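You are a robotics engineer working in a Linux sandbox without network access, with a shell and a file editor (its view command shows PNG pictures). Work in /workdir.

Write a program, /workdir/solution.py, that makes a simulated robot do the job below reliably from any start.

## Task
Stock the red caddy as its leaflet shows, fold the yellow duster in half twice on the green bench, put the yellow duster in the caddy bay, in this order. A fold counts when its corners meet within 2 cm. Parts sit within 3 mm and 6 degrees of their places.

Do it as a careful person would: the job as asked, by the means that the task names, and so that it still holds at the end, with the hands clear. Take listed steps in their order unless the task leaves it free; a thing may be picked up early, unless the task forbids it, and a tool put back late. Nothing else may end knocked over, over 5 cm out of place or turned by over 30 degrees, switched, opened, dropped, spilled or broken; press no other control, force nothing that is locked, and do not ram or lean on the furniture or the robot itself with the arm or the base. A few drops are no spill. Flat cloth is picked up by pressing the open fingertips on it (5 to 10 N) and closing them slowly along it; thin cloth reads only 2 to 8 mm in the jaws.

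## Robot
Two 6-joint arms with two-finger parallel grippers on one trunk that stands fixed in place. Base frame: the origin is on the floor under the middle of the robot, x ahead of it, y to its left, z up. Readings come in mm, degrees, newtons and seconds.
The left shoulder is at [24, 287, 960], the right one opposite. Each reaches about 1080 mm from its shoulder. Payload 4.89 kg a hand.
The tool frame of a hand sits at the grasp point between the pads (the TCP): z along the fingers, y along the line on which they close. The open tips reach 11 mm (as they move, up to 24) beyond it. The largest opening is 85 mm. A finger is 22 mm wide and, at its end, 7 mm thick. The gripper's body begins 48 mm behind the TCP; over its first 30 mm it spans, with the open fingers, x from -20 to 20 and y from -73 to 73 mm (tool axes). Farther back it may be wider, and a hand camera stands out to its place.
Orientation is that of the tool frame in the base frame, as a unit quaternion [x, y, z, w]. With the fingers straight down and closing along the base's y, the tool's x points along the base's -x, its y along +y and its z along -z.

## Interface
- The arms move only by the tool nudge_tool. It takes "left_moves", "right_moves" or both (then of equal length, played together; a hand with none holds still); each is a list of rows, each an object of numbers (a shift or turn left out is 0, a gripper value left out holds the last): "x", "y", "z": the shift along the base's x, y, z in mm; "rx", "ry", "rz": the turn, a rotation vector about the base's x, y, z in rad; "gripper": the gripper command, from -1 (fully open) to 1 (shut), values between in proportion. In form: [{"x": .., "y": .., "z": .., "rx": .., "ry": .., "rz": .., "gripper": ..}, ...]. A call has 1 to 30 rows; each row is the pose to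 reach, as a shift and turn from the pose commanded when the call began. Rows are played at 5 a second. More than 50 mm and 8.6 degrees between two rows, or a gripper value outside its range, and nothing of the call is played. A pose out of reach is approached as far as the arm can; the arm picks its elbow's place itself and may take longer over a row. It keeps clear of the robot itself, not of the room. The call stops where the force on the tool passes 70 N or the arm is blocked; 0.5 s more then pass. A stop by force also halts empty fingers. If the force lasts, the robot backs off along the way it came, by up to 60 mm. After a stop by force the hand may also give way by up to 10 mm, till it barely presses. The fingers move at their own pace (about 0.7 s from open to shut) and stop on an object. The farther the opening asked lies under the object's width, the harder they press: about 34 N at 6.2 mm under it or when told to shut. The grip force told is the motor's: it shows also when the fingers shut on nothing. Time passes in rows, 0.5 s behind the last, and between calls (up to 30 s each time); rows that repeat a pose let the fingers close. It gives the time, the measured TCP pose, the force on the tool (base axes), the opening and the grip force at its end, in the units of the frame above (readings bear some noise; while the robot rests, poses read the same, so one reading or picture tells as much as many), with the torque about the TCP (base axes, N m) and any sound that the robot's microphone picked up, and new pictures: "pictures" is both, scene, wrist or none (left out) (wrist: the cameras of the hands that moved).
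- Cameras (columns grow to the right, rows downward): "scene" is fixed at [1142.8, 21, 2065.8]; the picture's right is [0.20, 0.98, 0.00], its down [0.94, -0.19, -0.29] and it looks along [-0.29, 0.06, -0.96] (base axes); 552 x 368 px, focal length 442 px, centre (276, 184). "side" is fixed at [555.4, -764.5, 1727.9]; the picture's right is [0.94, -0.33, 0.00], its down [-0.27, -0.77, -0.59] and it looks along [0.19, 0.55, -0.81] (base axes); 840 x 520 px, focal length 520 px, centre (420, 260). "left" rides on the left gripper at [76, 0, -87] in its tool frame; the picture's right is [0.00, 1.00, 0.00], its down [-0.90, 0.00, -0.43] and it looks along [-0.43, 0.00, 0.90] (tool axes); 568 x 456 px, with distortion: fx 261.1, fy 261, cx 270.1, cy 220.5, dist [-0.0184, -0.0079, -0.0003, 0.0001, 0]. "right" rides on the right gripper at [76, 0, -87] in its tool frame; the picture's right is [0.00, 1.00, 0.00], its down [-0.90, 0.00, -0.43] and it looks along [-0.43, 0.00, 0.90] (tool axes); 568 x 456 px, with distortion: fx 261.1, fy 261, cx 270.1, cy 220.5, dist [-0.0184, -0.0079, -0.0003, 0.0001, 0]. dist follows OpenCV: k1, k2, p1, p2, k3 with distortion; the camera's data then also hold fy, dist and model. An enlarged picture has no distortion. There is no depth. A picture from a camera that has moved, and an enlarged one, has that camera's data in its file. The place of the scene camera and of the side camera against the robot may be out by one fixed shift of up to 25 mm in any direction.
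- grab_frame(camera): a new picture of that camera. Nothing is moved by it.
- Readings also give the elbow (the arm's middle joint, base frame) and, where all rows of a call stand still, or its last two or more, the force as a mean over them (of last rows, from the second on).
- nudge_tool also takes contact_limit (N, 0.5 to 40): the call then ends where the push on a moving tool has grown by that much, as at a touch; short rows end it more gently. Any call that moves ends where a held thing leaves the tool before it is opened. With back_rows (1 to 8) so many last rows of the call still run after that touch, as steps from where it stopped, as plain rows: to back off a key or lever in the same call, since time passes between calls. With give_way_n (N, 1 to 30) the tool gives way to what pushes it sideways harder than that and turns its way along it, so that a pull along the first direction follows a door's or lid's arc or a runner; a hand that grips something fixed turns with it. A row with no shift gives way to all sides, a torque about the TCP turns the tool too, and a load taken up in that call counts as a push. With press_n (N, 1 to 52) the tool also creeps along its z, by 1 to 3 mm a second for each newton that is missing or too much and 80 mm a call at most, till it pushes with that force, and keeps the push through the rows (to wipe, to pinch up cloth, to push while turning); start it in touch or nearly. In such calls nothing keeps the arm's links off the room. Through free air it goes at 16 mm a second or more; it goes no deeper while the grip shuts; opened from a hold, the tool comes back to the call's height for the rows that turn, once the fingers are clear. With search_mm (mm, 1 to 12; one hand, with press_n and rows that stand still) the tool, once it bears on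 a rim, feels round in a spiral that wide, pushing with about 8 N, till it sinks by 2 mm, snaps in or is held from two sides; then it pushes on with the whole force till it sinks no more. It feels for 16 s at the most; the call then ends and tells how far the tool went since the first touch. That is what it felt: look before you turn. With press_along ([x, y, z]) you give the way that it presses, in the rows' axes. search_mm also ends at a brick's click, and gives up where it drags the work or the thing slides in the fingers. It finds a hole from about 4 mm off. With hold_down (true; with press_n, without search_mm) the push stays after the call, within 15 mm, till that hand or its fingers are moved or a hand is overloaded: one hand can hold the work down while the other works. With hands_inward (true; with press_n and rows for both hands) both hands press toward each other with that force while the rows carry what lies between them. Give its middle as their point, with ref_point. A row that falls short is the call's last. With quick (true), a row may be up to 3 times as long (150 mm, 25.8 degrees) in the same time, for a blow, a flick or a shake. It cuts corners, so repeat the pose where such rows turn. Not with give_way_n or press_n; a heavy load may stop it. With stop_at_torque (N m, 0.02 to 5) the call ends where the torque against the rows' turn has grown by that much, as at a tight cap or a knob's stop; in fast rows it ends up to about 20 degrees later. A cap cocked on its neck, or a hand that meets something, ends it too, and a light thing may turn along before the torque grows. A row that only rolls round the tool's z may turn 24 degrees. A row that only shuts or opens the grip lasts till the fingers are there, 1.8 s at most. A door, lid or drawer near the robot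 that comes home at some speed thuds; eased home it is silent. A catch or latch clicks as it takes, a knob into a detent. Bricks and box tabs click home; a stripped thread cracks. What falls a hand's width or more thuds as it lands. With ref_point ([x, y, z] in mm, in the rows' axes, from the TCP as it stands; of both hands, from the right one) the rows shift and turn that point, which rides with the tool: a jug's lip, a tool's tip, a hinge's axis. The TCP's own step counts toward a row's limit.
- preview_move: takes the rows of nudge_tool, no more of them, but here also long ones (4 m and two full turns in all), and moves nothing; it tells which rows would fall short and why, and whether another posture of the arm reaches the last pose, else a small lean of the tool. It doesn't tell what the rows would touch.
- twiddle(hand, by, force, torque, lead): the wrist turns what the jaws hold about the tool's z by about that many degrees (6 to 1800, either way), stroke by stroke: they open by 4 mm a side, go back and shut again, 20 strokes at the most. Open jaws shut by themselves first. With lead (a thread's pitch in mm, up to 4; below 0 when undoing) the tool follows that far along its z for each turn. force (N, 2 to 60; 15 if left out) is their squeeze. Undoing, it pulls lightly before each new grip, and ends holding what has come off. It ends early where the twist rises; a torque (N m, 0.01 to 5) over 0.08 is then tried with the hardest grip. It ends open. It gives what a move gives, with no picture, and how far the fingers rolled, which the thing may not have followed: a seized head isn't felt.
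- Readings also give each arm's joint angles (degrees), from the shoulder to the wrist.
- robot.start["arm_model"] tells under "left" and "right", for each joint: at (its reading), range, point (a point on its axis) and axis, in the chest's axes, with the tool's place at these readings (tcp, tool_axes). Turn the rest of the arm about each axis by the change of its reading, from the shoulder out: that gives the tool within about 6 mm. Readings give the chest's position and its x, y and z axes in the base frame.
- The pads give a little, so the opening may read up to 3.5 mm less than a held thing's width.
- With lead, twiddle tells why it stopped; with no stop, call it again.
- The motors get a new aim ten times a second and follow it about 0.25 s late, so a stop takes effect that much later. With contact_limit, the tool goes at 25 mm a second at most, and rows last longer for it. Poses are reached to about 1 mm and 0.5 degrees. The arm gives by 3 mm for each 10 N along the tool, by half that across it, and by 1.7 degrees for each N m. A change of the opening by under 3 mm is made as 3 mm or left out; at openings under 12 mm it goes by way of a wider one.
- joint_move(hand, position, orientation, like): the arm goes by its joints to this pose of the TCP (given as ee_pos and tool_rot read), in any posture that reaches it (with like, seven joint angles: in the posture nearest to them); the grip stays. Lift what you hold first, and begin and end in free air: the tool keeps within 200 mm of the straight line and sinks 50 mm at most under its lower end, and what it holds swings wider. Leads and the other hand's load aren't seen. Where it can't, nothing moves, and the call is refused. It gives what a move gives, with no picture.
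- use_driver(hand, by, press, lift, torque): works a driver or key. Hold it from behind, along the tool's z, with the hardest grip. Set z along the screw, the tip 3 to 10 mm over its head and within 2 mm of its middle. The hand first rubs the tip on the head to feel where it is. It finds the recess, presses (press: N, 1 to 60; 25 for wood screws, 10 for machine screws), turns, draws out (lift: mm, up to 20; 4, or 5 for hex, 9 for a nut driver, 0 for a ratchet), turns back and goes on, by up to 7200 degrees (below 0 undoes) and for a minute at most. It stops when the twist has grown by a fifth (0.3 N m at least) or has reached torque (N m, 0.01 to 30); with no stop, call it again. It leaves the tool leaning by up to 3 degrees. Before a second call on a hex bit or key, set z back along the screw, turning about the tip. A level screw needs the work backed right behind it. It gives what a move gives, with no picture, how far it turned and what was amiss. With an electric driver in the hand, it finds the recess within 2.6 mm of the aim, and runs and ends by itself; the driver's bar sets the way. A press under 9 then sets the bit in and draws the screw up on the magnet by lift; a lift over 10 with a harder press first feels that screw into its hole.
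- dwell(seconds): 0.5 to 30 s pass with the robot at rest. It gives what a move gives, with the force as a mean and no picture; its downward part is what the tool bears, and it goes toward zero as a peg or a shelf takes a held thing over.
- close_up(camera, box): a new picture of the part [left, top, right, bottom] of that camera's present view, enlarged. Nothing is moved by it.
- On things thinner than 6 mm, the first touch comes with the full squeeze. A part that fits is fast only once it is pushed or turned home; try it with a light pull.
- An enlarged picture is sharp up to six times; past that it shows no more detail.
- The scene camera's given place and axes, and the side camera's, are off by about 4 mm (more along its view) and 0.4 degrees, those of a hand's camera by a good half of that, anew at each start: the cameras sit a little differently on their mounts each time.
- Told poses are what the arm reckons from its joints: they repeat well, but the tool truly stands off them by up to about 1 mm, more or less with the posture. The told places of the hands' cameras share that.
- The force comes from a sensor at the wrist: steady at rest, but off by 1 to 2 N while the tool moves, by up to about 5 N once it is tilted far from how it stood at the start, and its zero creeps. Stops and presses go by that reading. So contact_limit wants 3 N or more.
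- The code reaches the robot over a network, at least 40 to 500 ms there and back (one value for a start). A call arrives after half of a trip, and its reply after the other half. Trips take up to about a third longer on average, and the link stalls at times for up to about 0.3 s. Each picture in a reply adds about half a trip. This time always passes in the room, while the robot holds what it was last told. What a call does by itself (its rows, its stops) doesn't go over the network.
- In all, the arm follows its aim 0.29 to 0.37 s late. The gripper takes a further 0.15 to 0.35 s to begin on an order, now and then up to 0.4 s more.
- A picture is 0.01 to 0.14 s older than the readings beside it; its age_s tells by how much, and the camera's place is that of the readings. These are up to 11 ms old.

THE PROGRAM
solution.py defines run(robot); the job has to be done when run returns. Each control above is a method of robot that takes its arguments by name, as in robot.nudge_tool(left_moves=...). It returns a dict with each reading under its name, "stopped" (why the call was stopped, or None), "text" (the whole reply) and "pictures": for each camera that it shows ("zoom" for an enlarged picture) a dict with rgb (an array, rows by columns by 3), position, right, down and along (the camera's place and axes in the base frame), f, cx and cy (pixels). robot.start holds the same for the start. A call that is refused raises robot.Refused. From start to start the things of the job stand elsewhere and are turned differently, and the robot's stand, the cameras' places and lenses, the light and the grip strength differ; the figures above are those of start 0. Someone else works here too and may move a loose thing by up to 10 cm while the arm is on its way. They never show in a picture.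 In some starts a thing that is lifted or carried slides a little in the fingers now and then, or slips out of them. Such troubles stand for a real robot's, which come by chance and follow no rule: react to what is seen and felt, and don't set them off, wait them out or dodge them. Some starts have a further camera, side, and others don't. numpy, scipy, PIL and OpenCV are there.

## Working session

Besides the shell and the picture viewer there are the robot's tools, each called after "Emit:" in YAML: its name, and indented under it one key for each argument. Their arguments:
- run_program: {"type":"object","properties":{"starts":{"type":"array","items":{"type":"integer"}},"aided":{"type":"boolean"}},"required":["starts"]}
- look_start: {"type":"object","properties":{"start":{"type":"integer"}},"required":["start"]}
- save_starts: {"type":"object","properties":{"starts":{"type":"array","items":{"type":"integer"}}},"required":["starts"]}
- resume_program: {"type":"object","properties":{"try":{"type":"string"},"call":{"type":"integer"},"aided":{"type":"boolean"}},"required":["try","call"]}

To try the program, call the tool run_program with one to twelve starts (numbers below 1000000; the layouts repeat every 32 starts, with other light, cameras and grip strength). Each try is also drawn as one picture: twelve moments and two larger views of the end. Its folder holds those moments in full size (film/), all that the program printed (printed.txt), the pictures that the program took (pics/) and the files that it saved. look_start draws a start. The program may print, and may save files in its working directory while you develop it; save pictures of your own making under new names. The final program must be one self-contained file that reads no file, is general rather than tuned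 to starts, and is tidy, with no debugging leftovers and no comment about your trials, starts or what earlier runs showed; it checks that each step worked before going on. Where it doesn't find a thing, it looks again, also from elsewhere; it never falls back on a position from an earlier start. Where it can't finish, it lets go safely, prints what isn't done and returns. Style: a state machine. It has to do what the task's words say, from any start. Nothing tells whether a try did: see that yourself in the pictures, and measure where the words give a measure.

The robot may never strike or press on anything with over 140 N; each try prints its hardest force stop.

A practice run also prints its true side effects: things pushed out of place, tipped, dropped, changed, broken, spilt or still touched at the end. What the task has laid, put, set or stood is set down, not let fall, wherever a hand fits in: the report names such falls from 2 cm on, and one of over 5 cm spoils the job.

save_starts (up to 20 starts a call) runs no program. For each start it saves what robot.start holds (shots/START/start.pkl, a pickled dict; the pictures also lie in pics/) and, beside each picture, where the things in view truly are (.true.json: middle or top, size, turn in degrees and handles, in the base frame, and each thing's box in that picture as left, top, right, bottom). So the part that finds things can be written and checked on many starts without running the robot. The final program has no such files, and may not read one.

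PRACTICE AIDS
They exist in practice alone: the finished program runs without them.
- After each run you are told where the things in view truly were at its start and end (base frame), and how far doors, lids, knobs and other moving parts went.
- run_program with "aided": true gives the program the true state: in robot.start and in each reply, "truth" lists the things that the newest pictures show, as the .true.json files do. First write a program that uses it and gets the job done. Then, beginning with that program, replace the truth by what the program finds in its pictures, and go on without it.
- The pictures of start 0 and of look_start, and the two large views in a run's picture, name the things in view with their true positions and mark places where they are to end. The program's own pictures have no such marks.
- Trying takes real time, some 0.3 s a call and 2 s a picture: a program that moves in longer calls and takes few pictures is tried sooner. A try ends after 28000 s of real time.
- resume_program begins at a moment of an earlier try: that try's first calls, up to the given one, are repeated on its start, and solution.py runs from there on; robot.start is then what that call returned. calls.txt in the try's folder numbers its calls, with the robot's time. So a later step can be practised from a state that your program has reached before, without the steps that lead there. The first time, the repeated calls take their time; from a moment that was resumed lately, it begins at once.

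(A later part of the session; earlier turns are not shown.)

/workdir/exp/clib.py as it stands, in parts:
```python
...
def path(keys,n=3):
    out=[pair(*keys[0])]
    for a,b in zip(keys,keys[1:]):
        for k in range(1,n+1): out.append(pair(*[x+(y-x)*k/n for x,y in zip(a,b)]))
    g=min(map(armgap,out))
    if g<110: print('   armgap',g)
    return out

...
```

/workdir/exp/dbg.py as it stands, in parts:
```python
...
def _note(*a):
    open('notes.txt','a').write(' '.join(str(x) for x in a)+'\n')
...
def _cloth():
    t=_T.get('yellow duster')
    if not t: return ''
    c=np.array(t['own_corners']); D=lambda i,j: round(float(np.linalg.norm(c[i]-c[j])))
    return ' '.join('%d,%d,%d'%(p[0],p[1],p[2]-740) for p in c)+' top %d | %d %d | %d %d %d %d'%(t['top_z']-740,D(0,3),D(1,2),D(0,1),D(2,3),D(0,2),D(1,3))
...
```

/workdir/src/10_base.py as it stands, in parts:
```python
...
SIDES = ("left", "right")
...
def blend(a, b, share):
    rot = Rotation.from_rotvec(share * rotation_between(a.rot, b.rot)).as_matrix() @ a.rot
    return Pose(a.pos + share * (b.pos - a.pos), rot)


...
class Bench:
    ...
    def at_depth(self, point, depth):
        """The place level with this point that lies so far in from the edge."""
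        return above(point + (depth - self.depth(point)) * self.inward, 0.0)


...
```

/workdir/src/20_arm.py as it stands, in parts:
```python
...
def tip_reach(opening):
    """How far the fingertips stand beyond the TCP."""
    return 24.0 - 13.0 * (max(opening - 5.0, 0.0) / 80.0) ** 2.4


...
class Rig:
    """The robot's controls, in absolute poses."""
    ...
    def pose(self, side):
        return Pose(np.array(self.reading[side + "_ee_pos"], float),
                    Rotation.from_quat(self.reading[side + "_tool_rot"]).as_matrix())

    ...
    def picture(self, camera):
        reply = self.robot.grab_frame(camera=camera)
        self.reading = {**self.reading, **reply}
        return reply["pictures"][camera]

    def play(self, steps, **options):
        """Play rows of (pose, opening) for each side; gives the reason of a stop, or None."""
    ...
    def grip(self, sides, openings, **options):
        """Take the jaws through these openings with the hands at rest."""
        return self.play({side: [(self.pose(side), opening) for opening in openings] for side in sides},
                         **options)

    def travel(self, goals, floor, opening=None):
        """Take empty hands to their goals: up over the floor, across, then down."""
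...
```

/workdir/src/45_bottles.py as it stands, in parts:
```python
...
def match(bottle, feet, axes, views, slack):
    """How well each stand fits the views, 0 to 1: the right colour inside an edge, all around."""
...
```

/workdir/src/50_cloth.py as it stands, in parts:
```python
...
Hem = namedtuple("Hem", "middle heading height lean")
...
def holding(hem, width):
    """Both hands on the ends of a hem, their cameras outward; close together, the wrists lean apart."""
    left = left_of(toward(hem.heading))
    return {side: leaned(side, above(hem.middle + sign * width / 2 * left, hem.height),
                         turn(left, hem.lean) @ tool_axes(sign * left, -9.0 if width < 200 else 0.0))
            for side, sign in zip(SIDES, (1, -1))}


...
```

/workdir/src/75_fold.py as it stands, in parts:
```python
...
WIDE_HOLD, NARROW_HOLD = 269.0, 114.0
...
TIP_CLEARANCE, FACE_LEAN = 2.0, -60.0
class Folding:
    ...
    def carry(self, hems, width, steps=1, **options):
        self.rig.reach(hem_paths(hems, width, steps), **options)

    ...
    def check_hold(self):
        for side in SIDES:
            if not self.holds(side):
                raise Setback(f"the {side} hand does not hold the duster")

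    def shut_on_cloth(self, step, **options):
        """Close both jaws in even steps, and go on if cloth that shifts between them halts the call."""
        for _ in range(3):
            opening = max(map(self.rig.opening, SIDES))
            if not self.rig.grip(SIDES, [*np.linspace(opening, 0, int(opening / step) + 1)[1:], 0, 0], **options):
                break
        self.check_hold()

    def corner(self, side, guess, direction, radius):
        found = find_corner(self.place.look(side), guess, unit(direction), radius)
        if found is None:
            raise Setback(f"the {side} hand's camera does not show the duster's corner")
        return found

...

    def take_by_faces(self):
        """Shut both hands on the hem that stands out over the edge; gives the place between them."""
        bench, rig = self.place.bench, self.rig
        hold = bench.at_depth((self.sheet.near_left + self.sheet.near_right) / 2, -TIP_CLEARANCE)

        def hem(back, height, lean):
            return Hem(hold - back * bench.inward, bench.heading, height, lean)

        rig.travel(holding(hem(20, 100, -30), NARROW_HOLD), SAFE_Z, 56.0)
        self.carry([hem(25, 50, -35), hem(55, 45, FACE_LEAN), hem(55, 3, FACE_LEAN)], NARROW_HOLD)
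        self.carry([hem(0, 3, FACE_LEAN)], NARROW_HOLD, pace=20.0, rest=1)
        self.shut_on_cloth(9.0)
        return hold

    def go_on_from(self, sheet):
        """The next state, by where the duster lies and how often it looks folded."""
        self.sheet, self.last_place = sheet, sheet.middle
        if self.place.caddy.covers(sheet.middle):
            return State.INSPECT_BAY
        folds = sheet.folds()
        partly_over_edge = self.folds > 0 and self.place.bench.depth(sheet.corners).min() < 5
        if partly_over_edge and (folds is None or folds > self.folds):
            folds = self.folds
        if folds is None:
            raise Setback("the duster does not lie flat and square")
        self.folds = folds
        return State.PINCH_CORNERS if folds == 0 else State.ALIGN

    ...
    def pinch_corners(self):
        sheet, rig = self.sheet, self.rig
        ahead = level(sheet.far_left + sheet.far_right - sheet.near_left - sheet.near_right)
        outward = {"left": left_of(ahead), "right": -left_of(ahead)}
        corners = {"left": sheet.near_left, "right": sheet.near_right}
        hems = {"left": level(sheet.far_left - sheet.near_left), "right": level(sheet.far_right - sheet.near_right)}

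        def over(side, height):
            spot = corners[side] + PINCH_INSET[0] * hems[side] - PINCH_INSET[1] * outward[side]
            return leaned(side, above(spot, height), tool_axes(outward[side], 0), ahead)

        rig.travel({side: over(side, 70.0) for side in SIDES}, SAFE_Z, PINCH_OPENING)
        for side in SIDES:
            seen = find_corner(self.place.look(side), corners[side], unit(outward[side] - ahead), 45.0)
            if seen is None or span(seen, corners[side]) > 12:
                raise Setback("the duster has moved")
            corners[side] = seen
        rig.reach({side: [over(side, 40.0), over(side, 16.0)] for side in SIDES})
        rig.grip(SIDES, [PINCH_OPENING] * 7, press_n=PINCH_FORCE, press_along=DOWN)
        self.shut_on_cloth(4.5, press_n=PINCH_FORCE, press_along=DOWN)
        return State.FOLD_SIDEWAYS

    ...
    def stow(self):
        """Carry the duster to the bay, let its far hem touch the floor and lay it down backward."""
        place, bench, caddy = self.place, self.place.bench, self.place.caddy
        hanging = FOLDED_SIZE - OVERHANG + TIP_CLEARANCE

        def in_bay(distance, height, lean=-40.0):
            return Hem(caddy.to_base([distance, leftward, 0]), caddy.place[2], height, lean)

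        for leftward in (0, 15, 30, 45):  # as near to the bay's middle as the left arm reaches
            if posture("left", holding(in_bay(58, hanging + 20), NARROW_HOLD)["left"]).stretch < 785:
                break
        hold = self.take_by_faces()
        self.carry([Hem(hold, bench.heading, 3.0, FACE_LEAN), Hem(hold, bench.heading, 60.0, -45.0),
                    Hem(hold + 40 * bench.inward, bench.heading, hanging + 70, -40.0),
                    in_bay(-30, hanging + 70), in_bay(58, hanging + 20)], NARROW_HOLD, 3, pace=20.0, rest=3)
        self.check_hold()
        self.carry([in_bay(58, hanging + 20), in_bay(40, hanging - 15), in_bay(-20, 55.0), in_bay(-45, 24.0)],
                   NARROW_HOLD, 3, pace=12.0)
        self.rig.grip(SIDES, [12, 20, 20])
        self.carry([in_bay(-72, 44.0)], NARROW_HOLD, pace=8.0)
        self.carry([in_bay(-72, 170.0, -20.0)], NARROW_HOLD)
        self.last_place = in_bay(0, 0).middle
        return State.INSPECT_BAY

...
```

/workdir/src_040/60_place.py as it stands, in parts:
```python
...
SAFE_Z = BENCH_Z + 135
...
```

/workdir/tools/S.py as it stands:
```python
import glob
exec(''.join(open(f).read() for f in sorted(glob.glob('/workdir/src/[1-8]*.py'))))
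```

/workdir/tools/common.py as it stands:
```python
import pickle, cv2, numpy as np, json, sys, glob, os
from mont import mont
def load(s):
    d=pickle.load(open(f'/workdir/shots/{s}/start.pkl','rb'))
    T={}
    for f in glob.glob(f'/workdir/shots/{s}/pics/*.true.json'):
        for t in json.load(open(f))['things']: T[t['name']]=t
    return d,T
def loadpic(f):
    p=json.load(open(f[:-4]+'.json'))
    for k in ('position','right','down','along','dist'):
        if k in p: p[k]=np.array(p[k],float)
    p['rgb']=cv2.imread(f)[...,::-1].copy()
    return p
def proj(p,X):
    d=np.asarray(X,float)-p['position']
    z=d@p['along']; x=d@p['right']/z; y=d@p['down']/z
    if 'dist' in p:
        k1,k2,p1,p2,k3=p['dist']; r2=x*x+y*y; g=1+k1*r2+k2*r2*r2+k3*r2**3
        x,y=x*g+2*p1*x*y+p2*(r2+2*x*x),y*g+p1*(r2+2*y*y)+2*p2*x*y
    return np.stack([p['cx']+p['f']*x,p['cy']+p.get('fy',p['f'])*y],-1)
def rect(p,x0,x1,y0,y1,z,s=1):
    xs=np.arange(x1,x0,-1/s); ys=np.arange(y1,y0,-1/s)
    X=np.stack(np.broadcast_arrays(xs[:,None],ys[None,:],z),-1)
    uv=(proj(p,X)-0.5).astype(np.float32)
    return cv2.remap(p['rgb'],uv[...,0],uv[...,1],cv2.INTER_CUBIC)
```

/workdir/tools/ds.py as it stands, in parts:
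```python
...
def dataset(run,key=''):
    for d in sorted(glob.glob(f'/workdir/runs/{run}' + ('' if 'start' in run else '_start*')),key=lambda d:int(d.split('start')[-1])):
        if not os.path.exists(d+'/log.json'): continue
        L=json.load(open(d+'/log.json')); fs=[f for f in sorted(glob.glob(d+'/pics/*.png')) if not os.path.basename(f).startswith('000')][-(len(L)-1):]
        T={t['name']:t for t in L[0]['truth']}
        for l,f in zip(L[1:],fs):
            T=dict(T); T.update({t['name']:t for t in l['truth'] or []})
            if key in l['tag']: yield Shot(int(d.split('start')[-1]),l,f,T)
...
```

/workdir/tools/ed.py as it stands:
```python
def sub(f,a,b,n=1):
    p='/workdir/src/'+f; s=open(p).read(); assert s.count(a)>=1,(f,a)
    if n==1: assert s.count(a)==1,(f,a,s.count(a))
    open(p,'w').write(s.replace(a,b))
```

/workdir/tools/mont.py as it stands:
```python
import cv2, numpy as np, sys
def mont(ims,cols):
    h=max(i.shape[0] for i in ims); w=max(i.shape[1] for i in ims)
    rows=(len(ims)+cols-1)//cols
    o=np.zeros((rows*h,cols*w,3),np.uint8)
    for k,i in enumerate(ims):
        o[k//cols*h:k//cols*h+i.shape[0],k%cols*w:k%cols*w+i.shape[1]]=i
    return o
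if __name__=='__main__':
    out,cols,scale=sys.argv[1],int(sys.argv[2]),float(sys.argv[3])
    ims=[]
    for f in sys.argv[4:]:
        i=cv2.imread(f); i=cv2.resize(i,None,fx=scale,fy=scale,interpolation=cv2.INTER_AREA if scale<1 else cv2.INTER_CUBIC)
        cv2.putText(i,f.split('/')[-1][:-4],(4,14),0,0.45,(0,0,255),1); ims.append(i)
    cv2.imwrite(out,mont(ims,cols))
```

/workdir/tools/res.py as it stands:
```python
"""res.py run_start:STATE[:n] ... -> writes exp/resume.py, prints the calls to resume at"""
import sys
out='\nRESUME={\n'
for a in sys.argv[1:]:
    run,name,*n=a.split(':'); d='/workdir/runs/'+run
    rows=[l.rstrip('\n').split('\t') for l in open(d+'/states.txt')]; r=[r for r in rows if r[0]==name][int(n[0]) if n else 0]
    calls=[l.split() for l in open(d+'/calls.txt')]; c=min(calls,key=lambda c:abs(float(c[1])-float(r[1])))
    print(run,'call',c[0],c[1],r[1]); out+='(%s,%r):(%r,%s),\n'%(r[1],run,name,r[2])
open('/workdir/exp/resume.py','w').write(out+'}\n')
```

```bash
cd /workdir; cat > tools/st.py <<'EOF'
"""st.py runs : corners (depth,z) before STOW, jaw readings, end gap"""
import sys,glob,re,json
import numpy as np
R=[]
for run in sys.argv[1:]:
  for d in sorted(glob.glob('/workdir/runs/%s*'%run)):
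    try: L=open(d+'/notes.txt').read().split('\n')
    except: continue
    last=None; faces=None; n=0
    for l in L:
        if 'faces' in l: faces=l.strip()[6:]; pre=last
        m=re.match(r' *(\d+) +\d+s \d+ (\w+) ?(.*)',l)
        if not m or '||' not in l or 'top' not in l: continue
        x=m.group(3); c=np.array([[int(v) for v in p.split(',')] for p in x.split('||')[1].split('top')[0].split()])
        if m.group(2)=='INSPECT_BAY' and faces:
            edge=597 if pre[0][:,0].mean()<610 else 647
            mx=round(max(np.linalg.norm(a-b) for a in c for b in c))
            R.append((pre[0][3][0]-edge,'%-14s seen %s | %s | jaws %s END %d'%(d.split('/')[-1],[int(p.split(',')[0])-edge for p in pre[1].split()[:2]],' '.join('%d,%d'%(p[0]-edge,p[2]) for p in pre[0]),faces,mx))); break
        last=(c,x)
for r in sorted(R): print(r[1])
EOF
python3 tools/st.py 036 037 038 046 047 050; diff <(sed -n '1,14p' src_040/75_fold.py) <(sed -n '1,14p' src/75_fold.py); ls runs/050_start84/pics | tail -8
```

```text
050_start79    seen [-13, -14] | -17,-6 -15,6 -15,8 -16,-8 | jaws [14.4, 6.8] END 9
046_start48    seen [-15, -15] | -16,-7 -16,6 -18,9 -15,-8 | jaws [14.0, 4.9] END 8
046_start68    seen [-13, -15] | -15,-5 -14,7 -17,10 -15,-7 | jaws [4.3, 6.5] END 8
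047_start65    seen [-17, -19] | -16,-6 -19,5 -20,7 -15,-8 | jaws [5.8, 5.0] END 13
047_start76    seen [-12, -17] | -15,-6 -14,7 -14,9 -15,-8 | jaws [14.0, 5.2] END 12
050_start77    seen [-14, -18] | -16,-7 -17,6 -19,8 -15,-8 | jaws [13.3, 5.9] END 10
050_start81    seen [-11, -16] | -17,-5 -13,4 -16,8 -15,-6 | jaws [4.4, 4.8] END 9
050_start84    seen [-13, -16] | -16,-7 -14,5 -16,7 -15,-7 | jaws [13.2, 5.6] END 160
046_start37    seen [-14, -16] | -16,-2 -15,9 -15,10 -14,-3 | jaws [5.6, 7.3] END 12
046_start41    seen [-11, -13] | -14,-2 -12,7 -12,9 -14,-3 | jaws [4.2, 7.2] END 10
047_start64    seen [-13, -17] | -17,-2 -14,7 -15,9 -14,-2 | jaws [4.8, 6.0] END 8
047_start70    seen [-15, -18] | -14,-6 -17,6 -17,8 -14,-9 | jaws [5.5, 5.5] END 8
047_start72    seen [-13, -15] | -14,-1 -17,7 -16,8 -14,-3 | jaws [5.6, 5.9] END 12
050_start78    seen [-12, -14] | -16,-6 -13,6 -14,8 -14,-7 | jaws [4.3, 5.3] END 5
050_start80    seen [-12, -14] | -15,-4 -15,8 -15,10 -14,-5 | jaws [4.5, 7.3] END 7
050_start82    seen [-14, -16] | -15,-4 -17,7 -16,9 -14,-5 | jaws [4.5, 5.3] END 7
050_start85    seen [-10, -13] | -14,-1 -11,7 -10,9 -14,-3 | jaws [6.0, 6.0] END 11
038_start43    seen [-12, -15] | -14,-1 -12,7 -12,9 -13,-2 | jaws [5.2, 5.2] END 10
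038_start52    seen [-11, -12] | -14,-1 -12,7 -12,9 -13,-2 | jaws [5.9, 6.6] END 8
046_start49    seen [-16, -16] | -14,-2 -16,8 -16,10 -13,-3 | jaws [5.7, 7.1] END 11
046_start51    seen [-13, -13] | -15,2 -15,9 -14,11 -13,-2 | jaws [4.0, 5.2] END 11
050_start69    seen [-16, -17] | -14,0 -16,7 -16,9 -13,-2 | jaws [4.3, 6.5] END 10
038_start32    seen [-13, -12] | -14,1 -14,7 -13,9 -12,0 | jaws [4.1, 6.8] END 11
038_start37    seen [-13, -13] | -14,-1 -14,7 -13,9 -12,-2 | jaws [4.3, 5.3] END 6
038_start50    seen [-15, -15] | -16,-1 -14,7 -14,9 -12,-1 | jaws [6.1, 7.6] END 9
047_start74    seen [-18, -15] | -13,1 -18,6 -17,8 -12,0 | jaws [5.6, 6.8] END 12
047_start75    seen [-14, -16] | -13,1 -15,7 -15,9 -12,-1 | jaws [5.6, 7.2] END 10
038_start38    seen [-13, -15] | -12,2 -13,6 -15,8 -11,0 | jaws [5.7, 6.3] END 6
047_start71    seen [-11, -10] | -15,1 -12,7 -14,10 -11,0 | jaws [6.0, 5.2] END 11
047_start67    seen [-13, -15] | -13,3 -14,8 -15,11 -10,0 | jaws [4.0, 5.5] END 9
038_start41    seen [-9, -13] | -11,2 -10,8 -8,9 -9,1 | jaws [6.1, 7.2] END 11
046_start66    seen [-15, -15] | -12,2 -15,6 -17,7 -9,0 | jaws [5.5, 7.2] END 9
038_start33    seen [-7, -13] | -8,2 -6,7 -10,8 -7,1 | jaws [4.1, 4.9] END 12
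038_start53    seen [-11, -13] | -8,2 -12,6 -12,8 -7,1 | jaws [4.0, 5.2] END 11
047_start45    seen [-11, -13] | -9,2 -13,7 -13,8 -6,1 | jaws [5.6, 5.2] END 10
5d4
< DOWN = [0.0, 0.0, -1.0]
13d11
< LANDING = 23.0
14a13,14
> 
> class Folding:
197_left.json
197_left.png
205_left.json
205_left.png
214_left.json
214_left.png
229_left.json
229_left.png
```

```bash
cd /workdir; grep -B4 -A3 "left the tool" runs/050_start83/notes.txt | cut -c1-200 | head -12; python3 - <<'EOF'
import sys; sys.path.insert(0,'/workdir/tools')
from ds import *
from mont import mont
ims=[]
for run in ['050_start84','050_start82']:
    s=list(dataset(run,'MEASURE_DUSTER'))[-1]; ims.append(cv2.imread(s.f)[60:330,120:450])
    s=list(dataset(run,'INSPECT_BAY'))[0]; ims.append(cv2.imread(s.f)[60:330,120:450])
cv2.imwrite('/tmp/m.png',cv2.resize(mont(ims,2),None,fx=1.6,fy=1.6))
EOF
```

```text
 212   5s 23 LOWER leak  err [0.1 0.8 0. ] tilt 0 axis [0.0, 0.0, 1.0] w 39.7 off [0.2 0.3 0.9] F [-0.2, 1.6, 0.4]
 216   4s 24 RELEASE leak  err [-0.   0.1 -0.2] tilt 0 axis [0.0, 0.0, 1.0]
 223   5s 25 HOVER graph err [ 0.2 -0.1  0. ] tilt 0 axis [0.0, 0.0, 1.0] right (30, 58, 6.0, 20.0) score 11.5
 233   6s 26 GRASP graph err [ 0.2 -0.1  0. ] tilt 0 axis [0.0, 0.0, 1.0] w 28.7 off [-283.5  190.6   -3.7] F [0.8, -0.7, 1.9]
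    stop 234.9 [] row 7 (right hand): the held thing left the tool; the commanded pose is now the
  !! Setback stopped in row 7 (right hand): the held thing left the tool; the commanded pose is now the measured one
 235   2s 26 CARRY graph err [ 0.2 -0.1  0. ] tilt 0 axis [0.0, 0.0, 1.0] w 13.6 off [-238.7  160.3   57.2] F [1.0, 0.3, 1.6]
 238   2s 26 LET_GO graph err [ 0.2 -0.1  0. ] tilt 0 axis [0.0, 0.0, 1.0] w 41.5 off [-238.9  160.5   93.8] F [1.3, -0.1, 1.6]
 258  17s 29 SEARCH_NEARBY graph err [-218.8  131.9  763. ] tilt 90 axis [0.0, 0.0, 1.0]
```

View /tmp/m.png

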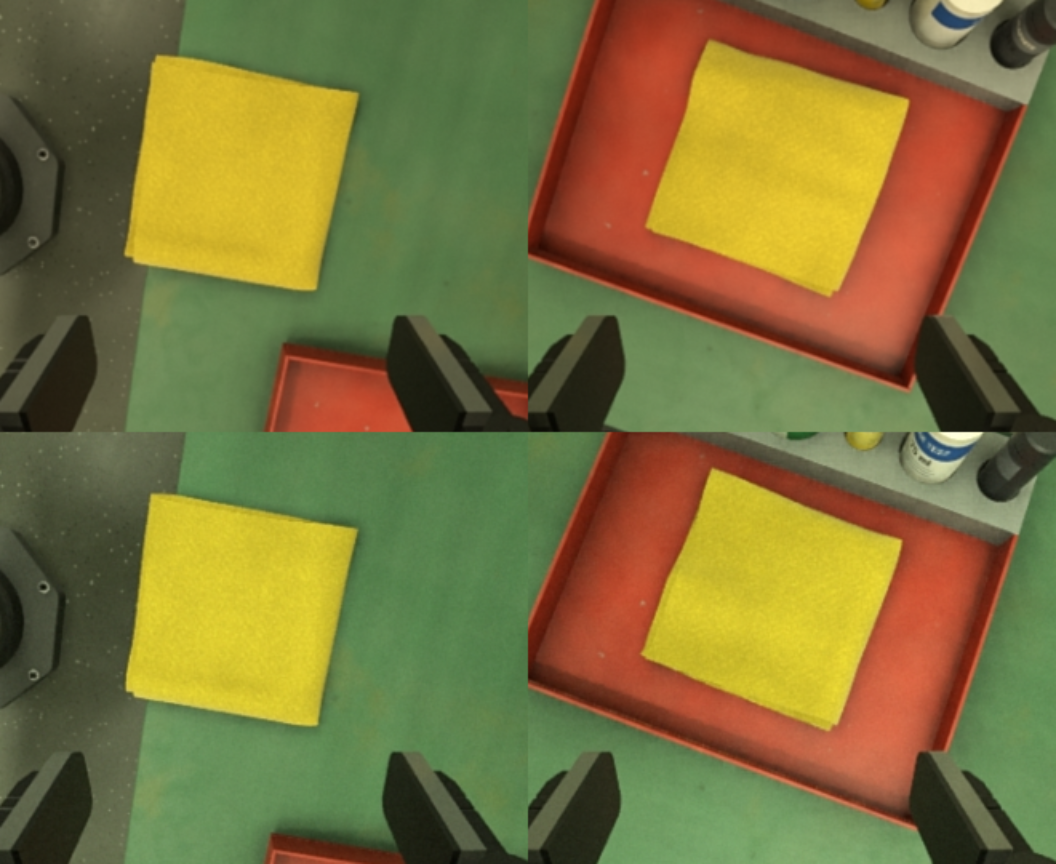

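```bash
cd /workdir; cp -r src src_050; cat > /tmp/e.py <<'EOF'
import sys; sys.path.insert(0,'/workdir/tools')
from ed import sub
s=open('/workdir/src/75_fold.py').read()
i=s.index('    def shut_on_cloth'); j=s.index('    def corner(')
s=s[:i]+'''    def shut_on_cloth(self, goals=None, **options):
        """Close both jaws in even steps, and go on if cloth that shifts between them halts the call."""
        for _ in range(3):
            here = {side: self.rig.pose(side) for side in SIDES}
            opening = max(map(self.rig.opening, SIDES))
            shares = [*np.linspace(0, 1, int(opening / 4.5) + 1)[1:], 1, 1]
            if not self.rig.play({side: [(blend(here[side], (goals or here)[side], share), (1 - share) * opening)
                                         for share in shares] for side in SIDES}, **options):
                break
        self.check_hold()

'''+s[j:]
i=s.index('    def take_by_faces'); j=s.index('    def go_on_from')
s=s[:i]+'''    def take_by_faces(self):
        """Shut both hands on the hem that stands out over the edge; gives the place between them.

        The lower fingertips first rise under the hem, so that drooping layers are lifted, not crumpled.
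        """
        bench, rig, opening = self.place.bench, self.rig, 56.0
        hold = bench.at_depth((self.sheet.near_left + self.sheet.near_right) / 2, -TIP_CLEARANCE)
        sin, cos = np.sin(np.radians(-FACE_LEAN)), np.cos(np.radians(-FACE_LEAN))
        shortfall = tip_reach(0) - tip_reach(opening)

        def hem(back, height, lean):
            return Hem(hold - back * bench.inward, bench.heading, height, lean)

        def lower_tips(back, height):
            return hem(back - shortfall * sin - opening / 2 * cos, height - shortfall * cos + opening / 2 * sin,
                       FACE_LEAN)

        rig.travel(holding(hem(20, 100, -30), NARROW_HOLD), SAFE_Z, opening)
        self.carry([hem(25, 50, -35), hem(55, 45, FACE_LEAN), lower_tips(72, -24)], NARROW_HOLD)
        self.carry([lower_tips(4, -24)], NARROW_HOLD, pace=20.0, rest=1)
        self.carry([lower_tips(4, -1)], NARROW_HOLD, pace=4.0, rest=1)
        self.shut_on_cloth(holding(hem(0, 3, FACE_LEAN), NARROW_HOLD))
        return hold

'''+s[j:]
s=s.replace('self.shut_on_cloth(4.5, press_n','self.shut_on_cloth(press_n')
open('/workdir/src/75_fold.py','w').write(s)
EOF
python3 /tmp/e.py; awk 'length>120' src/*.py; python3 tools/res.py 050_start84:STOW 050_start79:STOW 050_start77:STOW; cat > exp/fl.py <<'EOF'

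_rp=Rig.play
def _rpl(self,steps,**k):
    r=_rp(self,steps,**k)
    if len(steps)==2 and _S['state'] in ('STOW','FOLD_AWAY') and self.pose('left').pos[2]<790 and self.pose('left').pos[0]<_S['place'].bench.corner[0]+20:
        _note('    f',[(self.opening(s),self.reading[s+'_force']) for s in SIDES],r)
        if LOOK: self.picture('left'); _note('      ',_cloth())
    return r
Rig.play=_rpl
LOOK=1
EOF
./mk exp/resume.py exp/fl.py exp/dbg.py
```

```text
050_start84 call 177 468.6 468.6
050_start79 call 199 462.7 462.7
050_start77 call 252 757.3 757.3
```

Emit:
resume_program:
  try: "050_start84"
  call: 177
  aided: true

```text
start 84: the program ran to its end; ended at 524 s after 19 calls; force stops 0; side effects: none; picture: runs/051_start84/film.png
truly, at the start (base frame, mm): oil dropper middle [678.0, -381.0, 791.0], turned 172.0 degrees; thread locker middle [740.0, -344.0, 775.0], turned -6.0 degrees; grease pot middle [653.0, -138.0, 767.0], turned -108.0 degrees; sealant stick middle [647.0, -225.0, 777.0], turned 154.0 degrees; leak tester middle [760.0, 67.0, 787.0], turned -20.0 degrees; graphite puffer middle [681.0, 4.0, 778.0], turned -5.0 degrees; yellow duster middle [859.0, 298.0, 742.0], its own corners [[696.0, 412.0, 741.0], [728.0, 155.0, 741.0], [1022.0, 168.0, 741.0], [988.0, 461.0, 741.0]], 94% lying open; green bench top [946.0, 160.0, 740.0], turned -90.0 degrees; caddy bay top [823.0, -140.0, 744.0], turned -90.0 degrees; red caddy middle [856.0, -140.0, 753.0], turned -90.0 degrees
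truly, at the end (base frame, mm): oil dropper middle [965.0, -16.0, 795.0], turned 36.0 degrees; thread locker middle [965.0, -61.0, 779.0], turned -103.0 degrees; grease pot middle [965.0, -110.0, 771.0], turned 108.0 degrees; sealant stick middle [966.0, -162.0, 781.0], turned 50.0 degrees; leak tester middle [966.0, -213.0, 791.0], turned -4.0 degrees; graphite puffer middle [965.0, -266.0, 782.0], turned -134.0 degrees; yellow duster middle [822.0, -140.0, 747.0], its own corners [[746.0, -73.0, 746.0], [754.0, -68.0, 750.0], [755.0, -73.0, 753.0], [745.0, -74.0, 745.0]], 27% lying open; green bench top [946.0, 160.0, 740.0], turned -90.0 degrees; caddy bay top [823.0, -140.0, 744.0], turned -90.0 degrees
The job is done.
```

```bash
cd /workdir; cut -c1-200 runs/051_start84/notes.txt; ls runs/051_start84/pics | tail -16
```

```text
resumed (468.6, '050_start84') STOW 468.6
    f [(56.0, [0.1, 2.9, -1.5]), (56.8, [2.5, 1.8, 0.2])] None
       581,201,-7 583,206,5 581,200,7 582,202,-7 top 14 | 1 7 | 13 14 14 13
    f [(56.0, [0.3, 3.0, -1.5]), (56.8, [1.7, 2.0, 0.0])] None
       581,201,-7 583,206,5 581,200,7 582,202,-7 top 14 | 1 7 | 13 14 14 13
    f [(56.4, [0.5, 2.8, -1.9]), (56.8, [2.1, 1.8, -0.3])] None
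       579,201,8 583,206,8 582,200,11 581,202,6 top 17 | 3 7 | 6 5 4 5
    f [(4.4, [2.0, 3.4, 5.6]), (5.2, [3.6, 2.2, 6.8])] None
       578,200,15 582,205,14 580,199,16 581,201,13 top 16 | 4 7 | 6 4 2 4
    faces [4.4, 5.2]
 509 109s 5 STOW 
 517   6s 6 INSPECT_BAY 584,205 581,59 731,58 731,206 hd -0.3 148 x 147 fill 1.06 || 746,-73,6 754,-68,10 755,-73,13 745,-74,5 top 21 | 2 6 | 10 13 11 12
218_left.json
218_left.png
220_left.json
220_left.png
222_left.json
222_left.png
224_left.json
224_left.png
234_left.json
234_left.png
```

Emit:
resume_program:
  try: "050_start79"
  call: 199
  aided: true

```text
start 79: the program ran to its end; ended at 509 s after 19 calls; force stops 0; side effects: none; picture: runs/052_start79/film.png
truly, at the start (base frame, mm): oil dropper middle [788.0, -295.0, 791.0], turned -60.0 degrees; thread locker middle [680.0, -20.0, 775.0], turned 92.0 degrees; grease pot middle [658.0, -105.0, 767.0], turned -87.0 degrees; sealant stick middle [648.0, -222.0, 777.0], turned 81.0 degrees; leak tester middle [798.0, 153.0, 787.0], turned -89.0 degrees; graphite puffer middle [658.0, -291.0, 778.0], turned 92.0 degrees; yellow duster middle [818.0, 354.0, 742.0], its own corners [[657.0, 470.0, 741.0], [685.0, 213.0, 741.0], [979.0, 221.0, 741.0], [949.0, 516.0, 741.0]], 93% lying open; green bench top [946.0, 210.0, 740.0], turned -90.0 degrees; caddy bay top [823.0, -90.0, 744.0], turned -90.0 degrees
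truly, at the end (base frame, mm): oil dropper middle [966.0, 34.0, 795.0], turned 156.0 degrees; thread locker middle [965.0, -11.0, 779.0], turned -36.0 degrees; grease pot middle [965.0, -60.0, 771.0], turned 129.0 degrees; sealant stick middle [965.0, -113.0, 781.0], turned -23.0 degrees; leak tester middle [965.0, -163.0, 791.0], turned -49.0 degrees; graphite puffer middle [965.0, -214.0, 782.0], turned -12.0 degrees; yellow duster middle [819.0, -93.0, 747.0], its own corners [[740.0, -29.0, 746.0], [749.0, -23.0, 751.0], [750.0, -29.0, 753.0], [740.0, -30.0, 745.0]], 27% lying open; green bench top [946.0, 210.0, 740.0], turned -90.0 degrees; caddy bay top [823.0, -90.0, 744.0], turned -90.0 degrees
The job is done.
```

Emit:
resume_program:
  try: "050_start77"
  call: 252
  aided: true

```text
start 77: the program ran to its end; ended at 815 s after 19 calls; force stops 0; side effects: none; picture: runs/053_start77/film.png
truly, at the start (base frame, mm): oil dropper middle [657.0, -283.0, 791.0], turned -70.0 degrees; thread locker middle [637.0, 39.0, 775.0], turned 67.0 degrees; grease pot middle [649.0, -44.0, 767.0], turned -12.0 degrees; sealant stick middle [734.0, -420.0, 777.0], turned -27.0 degrees; leak tester middle [727.0, 25.0, 787.0], turned 44.0 degrees; graphite puffer middle [621.0, 144.0, 778.0], turned -22.0 degrees; yellow duster middle [802.0, 275.0, 742.0], its own corners [[630.0, 374.0, 741.0], [684.0, 121.0, 741.0], [975.0, 160.0, 741.0], [916.0, 449.0, 741.0]], 94% lying open; green bench top [946.0, 110.0, 740.0], turned -90.0 degrees; caddy bay top [823.0, -190.0, 744.0], turned -90.0 degrees
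truly, at the end (base frame, mm): oil dropper middle [965.0, -66.0, 795.0], turned 128.0 degrees; thread locker middle [966.0, -111.0, 779.0], turned -53.0 degrees; grease pot middle [966.0, -161.0, 771.0], turned -160.0 degrees; sealant stick middle [965.0, -212.0, 781.0], turned -114.0 degrees; leak tester middle [965.0, -263.0, 791.0], turned 59.0 degrees; graphite puffer middle [965.0, -315.0, 782.0], turned 2.0 degrees; yellow duster middle [816.0, -192.0, 748.0], its own corners [[739.0, -127.0, 746.0], [748.0, -121.0, 750.0], [746.0, -126.0, 752.0], [738.0, -129.0, 745.0]], 27% lying open; green bench top [946.0, 110.0, 740.0], turned -90.0 degrees; caddy bay top [824.0, -190.0, 744.0], turned -90.0 degrees
The job is done.
```

```bash
cd /workdir; cut -c1-200 runs/052_start79/notes.txt runs/053_start77/notes.txt
```

```text
resumed (462.7, '050_start79') STOW 462.7
    f [(56.0, [1.7, 0.9, -1.0]), (56.0, [-0.2, 1.4, 2.5])] None
       580,213,-6 582,217,6 582,212,8 581,213,-8 top 15 | 2 5 | 13 16 14 15
    f [(56.0, [2.0, 0.4, -1.3]), (56.0, [0.0, 1.6, 2.6])] None
       580,213,-6 582,217,6 582,212,8 581,213,-8 top 15 | 2 5 | 13 16 14 15
    f [(56.0, [2.3, 0.8, -1.4]), (56.0, [-0.1, 1.5, 2.1])] None
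       578,213,9 583,217,9 583,211,11 580,212,7 top 17 | 3 6 | 6 5 6 6
    f [(6.4, [2.8, 0.8, 0.2]), (6.4, [1.4, 0.9, 7.7])] None
       578,212,12 582,216,11 582,211,13 580,212,10 top 13 | 3 5 | 6 4 4 5
    faces [6.4, 6.4]
 497  81s 5 STOW 
 504   5s 6 INSPECT_BAY 584,219 583,73 729,74 730,220 hd 0.1 146 x 146 fill 1.06 || 740,-29,6 749,-23,11 750,-29,13 740,-30,5 top 21 | 1 6 | 12 13 12 13
resumed (757.3, '050_start77') STOW 757.3
    f [(56.4, [-0.9, 0.2, -2.5]), (56.1, [-3.3, 2.2, -3.3])] None
       581,198,-7 580,204,6 578,199,8 582,198,-8 top 18 | 1 6 | 14 17 15 15
    f [(56.4, [-1.4, -0.2, -2.5]), (56.1, [-3.5, 2.3, -3.6])] None
       581,198,-7 580,204,6 578,199,8 582,198,-8 top 18 | 1 6 | 14 17 15 15
    f [(56.4, [-0.8, 0.2, -2.6]), (56.1, [-3.2, 2.1, -3.5])] None
       579,198,8 581,204,9 579,199,11 580,198,6 top 22 | 2 6 | 6 5 3 7
    f [(4.0, [0.7, 0.0, 4.9]), (4.3, [-1.4, 1.7, 3.8])] None
       578,196,15 580,202,15 578,197,17 580,196,13 top 18 | 3 6 | 6 5 2 6
    faces [4.0, 4.3]
 799 108s 5 STOW 
 808   6s 6 INSPECT_BAY 583,204 579,57 731,58 728,208 hd 0.4 149 x 148 fill 1.05 || 739,-127,6 748,-121,10 746,-126,12 738,-129,5 top 23 | 2 6 | 12 11 9 14
```

```bash
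cd /workdir; cat > /tmp/e.py <<'EOF'
import sys; sys.path.insert(0,'/workdir/tools')
from ed import sub
sub('75_fold.py','''        self.rig.grip(SIDES, [12, 20, 20])
        self.carry([in_bay(-72, 44.0)], NARROW_HOLD, pace=8.0)
        self.carry([in_bay(-72, 170.0, -20.0)], NARROW_HOLD)
''','''        self.rig.grip(SIDES, [12, 20, 20])
        self.carry([in_bay(-50, 24.0, -5.0), in_bay(-68, 36.0, -5.0)], NARROW_HOLD, 2, pace=6.0)
        self.carry([in_bay(-68, 170.0, -20.0)], NARROW_HOLD)
''')
EOF
python3 /tmp/e.py; cat > exp/fl.py <<'EOF'

_rp=Rig.play
def _rpl(self,steps,**k):
    r=_rp(self,steps,**k)
    if len(steps)==2 and _S['state'] in ('STOW',) and self.pose('left').pos[2]<815 and self.pose('left').pos[0]>_S['place'].bench.corner[0]+60:
        self.picture('left'); _note('    f',self.pose('left').pos,[self.opening(s) for s in SIDES],r,_cloth())
    return r
Rig.play=_rpl
EOF
./mk exp/resume.py exp/fl.py exp/dbg.py
```

```text
(no output)
```

Emit:
resume_program:
  try: "050_start79"
  call: 199
  aided: true

```text
start 79: the program ran to its end; ended at 510 s after 18 calls; force stops 0; side effects: none; picture: runs/054_start79/film.png
truly, at the start (base frame, mm): oil dropper middle [788.0, -295.0, 791.0], turned -60.0 degrees; thread locker middle [680.0, -20.0, 775.0], turned 92.0 degrees; grease pot middle [658.0, -105.0, 767.0], turned -87.0 degrees; sealant stick middle [648.0, -222.0, 777.0], turned 81.0 degrees; leak tester middle [798.0, 153.0, 787.0], turned -89.0 degrees; graphite puffer middle [658.0, -291.0, 778.0], turned 92.0 degrees; yellow duster middle [818.0, 354.0, 742.0], its own corners [[657.0, 470.0, 741.0], [685.0, 213.0, 741.0], [979.0, 221.0, 741.0], [949.0, 516.0, 741.0]], 93% lying open; green bench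 top [946.0, 210.0, 740.0], turned -90.0 degrees; caddy bay top [823.0, -90.0, 744.0], turned -90.0 degrees
truly, at the end (base frame, mm): oil dropper middle [966.0, 34.0, 795.0], turned 156.0 degrees; thread locker middle [965.0, -11.0, 779.0], turned -36.0 degrees; grease pot middle [965.0, -60.0, 771.0], turned 129.0 degrees; sealant stick middle [965.0, -113.0, 781.0], turned -23.0 degrees; leak tester middle [965.0, -163.0, 791.0], turned -49.0 degrees; graphite puffer middle [965.0, -214.0, 782.0], turned -12.0 degrees; yellow duster middle [819.0, -94.0, 749.0], its own corners [[748.0, -25.0, 746.0], [752.0, -22.0, 750.0], [752.0, -28.0, 752.0], [747.0, -26.0, 745.0]], 26% lying open; green bench top [946.0, 210.0, 740.0], turned -90.0 degrees; caddy bay top [823.0, -90.0, 744.0], turned -90.0 degrees
The job is done.
```

```bash
cd /workdir; cut -c1-200 runs/054_start79/notes.txt; python3 tools/mont.py /tmp/m.png 3 0.7 $(ls runs/054_start79/pics/*left.png | tail -4 | head -3)
```

```text
resumed (462.7, '050_start79') STOW 462.7
    faces [5.2, 6.4]
    f [763.7 -30.2 783. ] [5.2, 4.8] None 766,-24,40 769,-20,37 770,-26,39 766,-25,37 top 40 | 3 6 | 6 5 5 6
    f [763.7 -30.2 782.9] [20.4, 20.4] None 760,-27,37 763,-24,38 763,-30,40 760,-27,34 top 40 | 3 6 | 4 7 5 6
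    f [753.5 -29.8 798.9] [20.4, 20.4] None 748,-25,6 752,-22,10 752,-28,12 747,-26,5 top 25 | 2 6 | 6 9 8 8
 498  85s 4 STOW 
 505   5s 5 INSPECT_BAY 584,219 583,73 729,74 730,220 hd 0.1 146 x 146 fill 1.06 || 748,-25,6 752,-22,10 752,-28,12 747,-26,5 top 25 | 2 6 | 6 9 8 8
```

View /tmp/m.png

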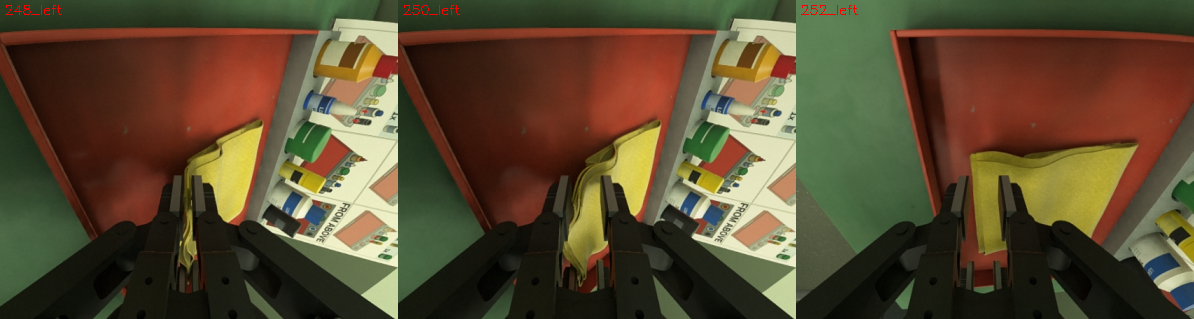

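```bash
cd /workdir; ./mk exp/dbg.py
```

```text
(no output)
```

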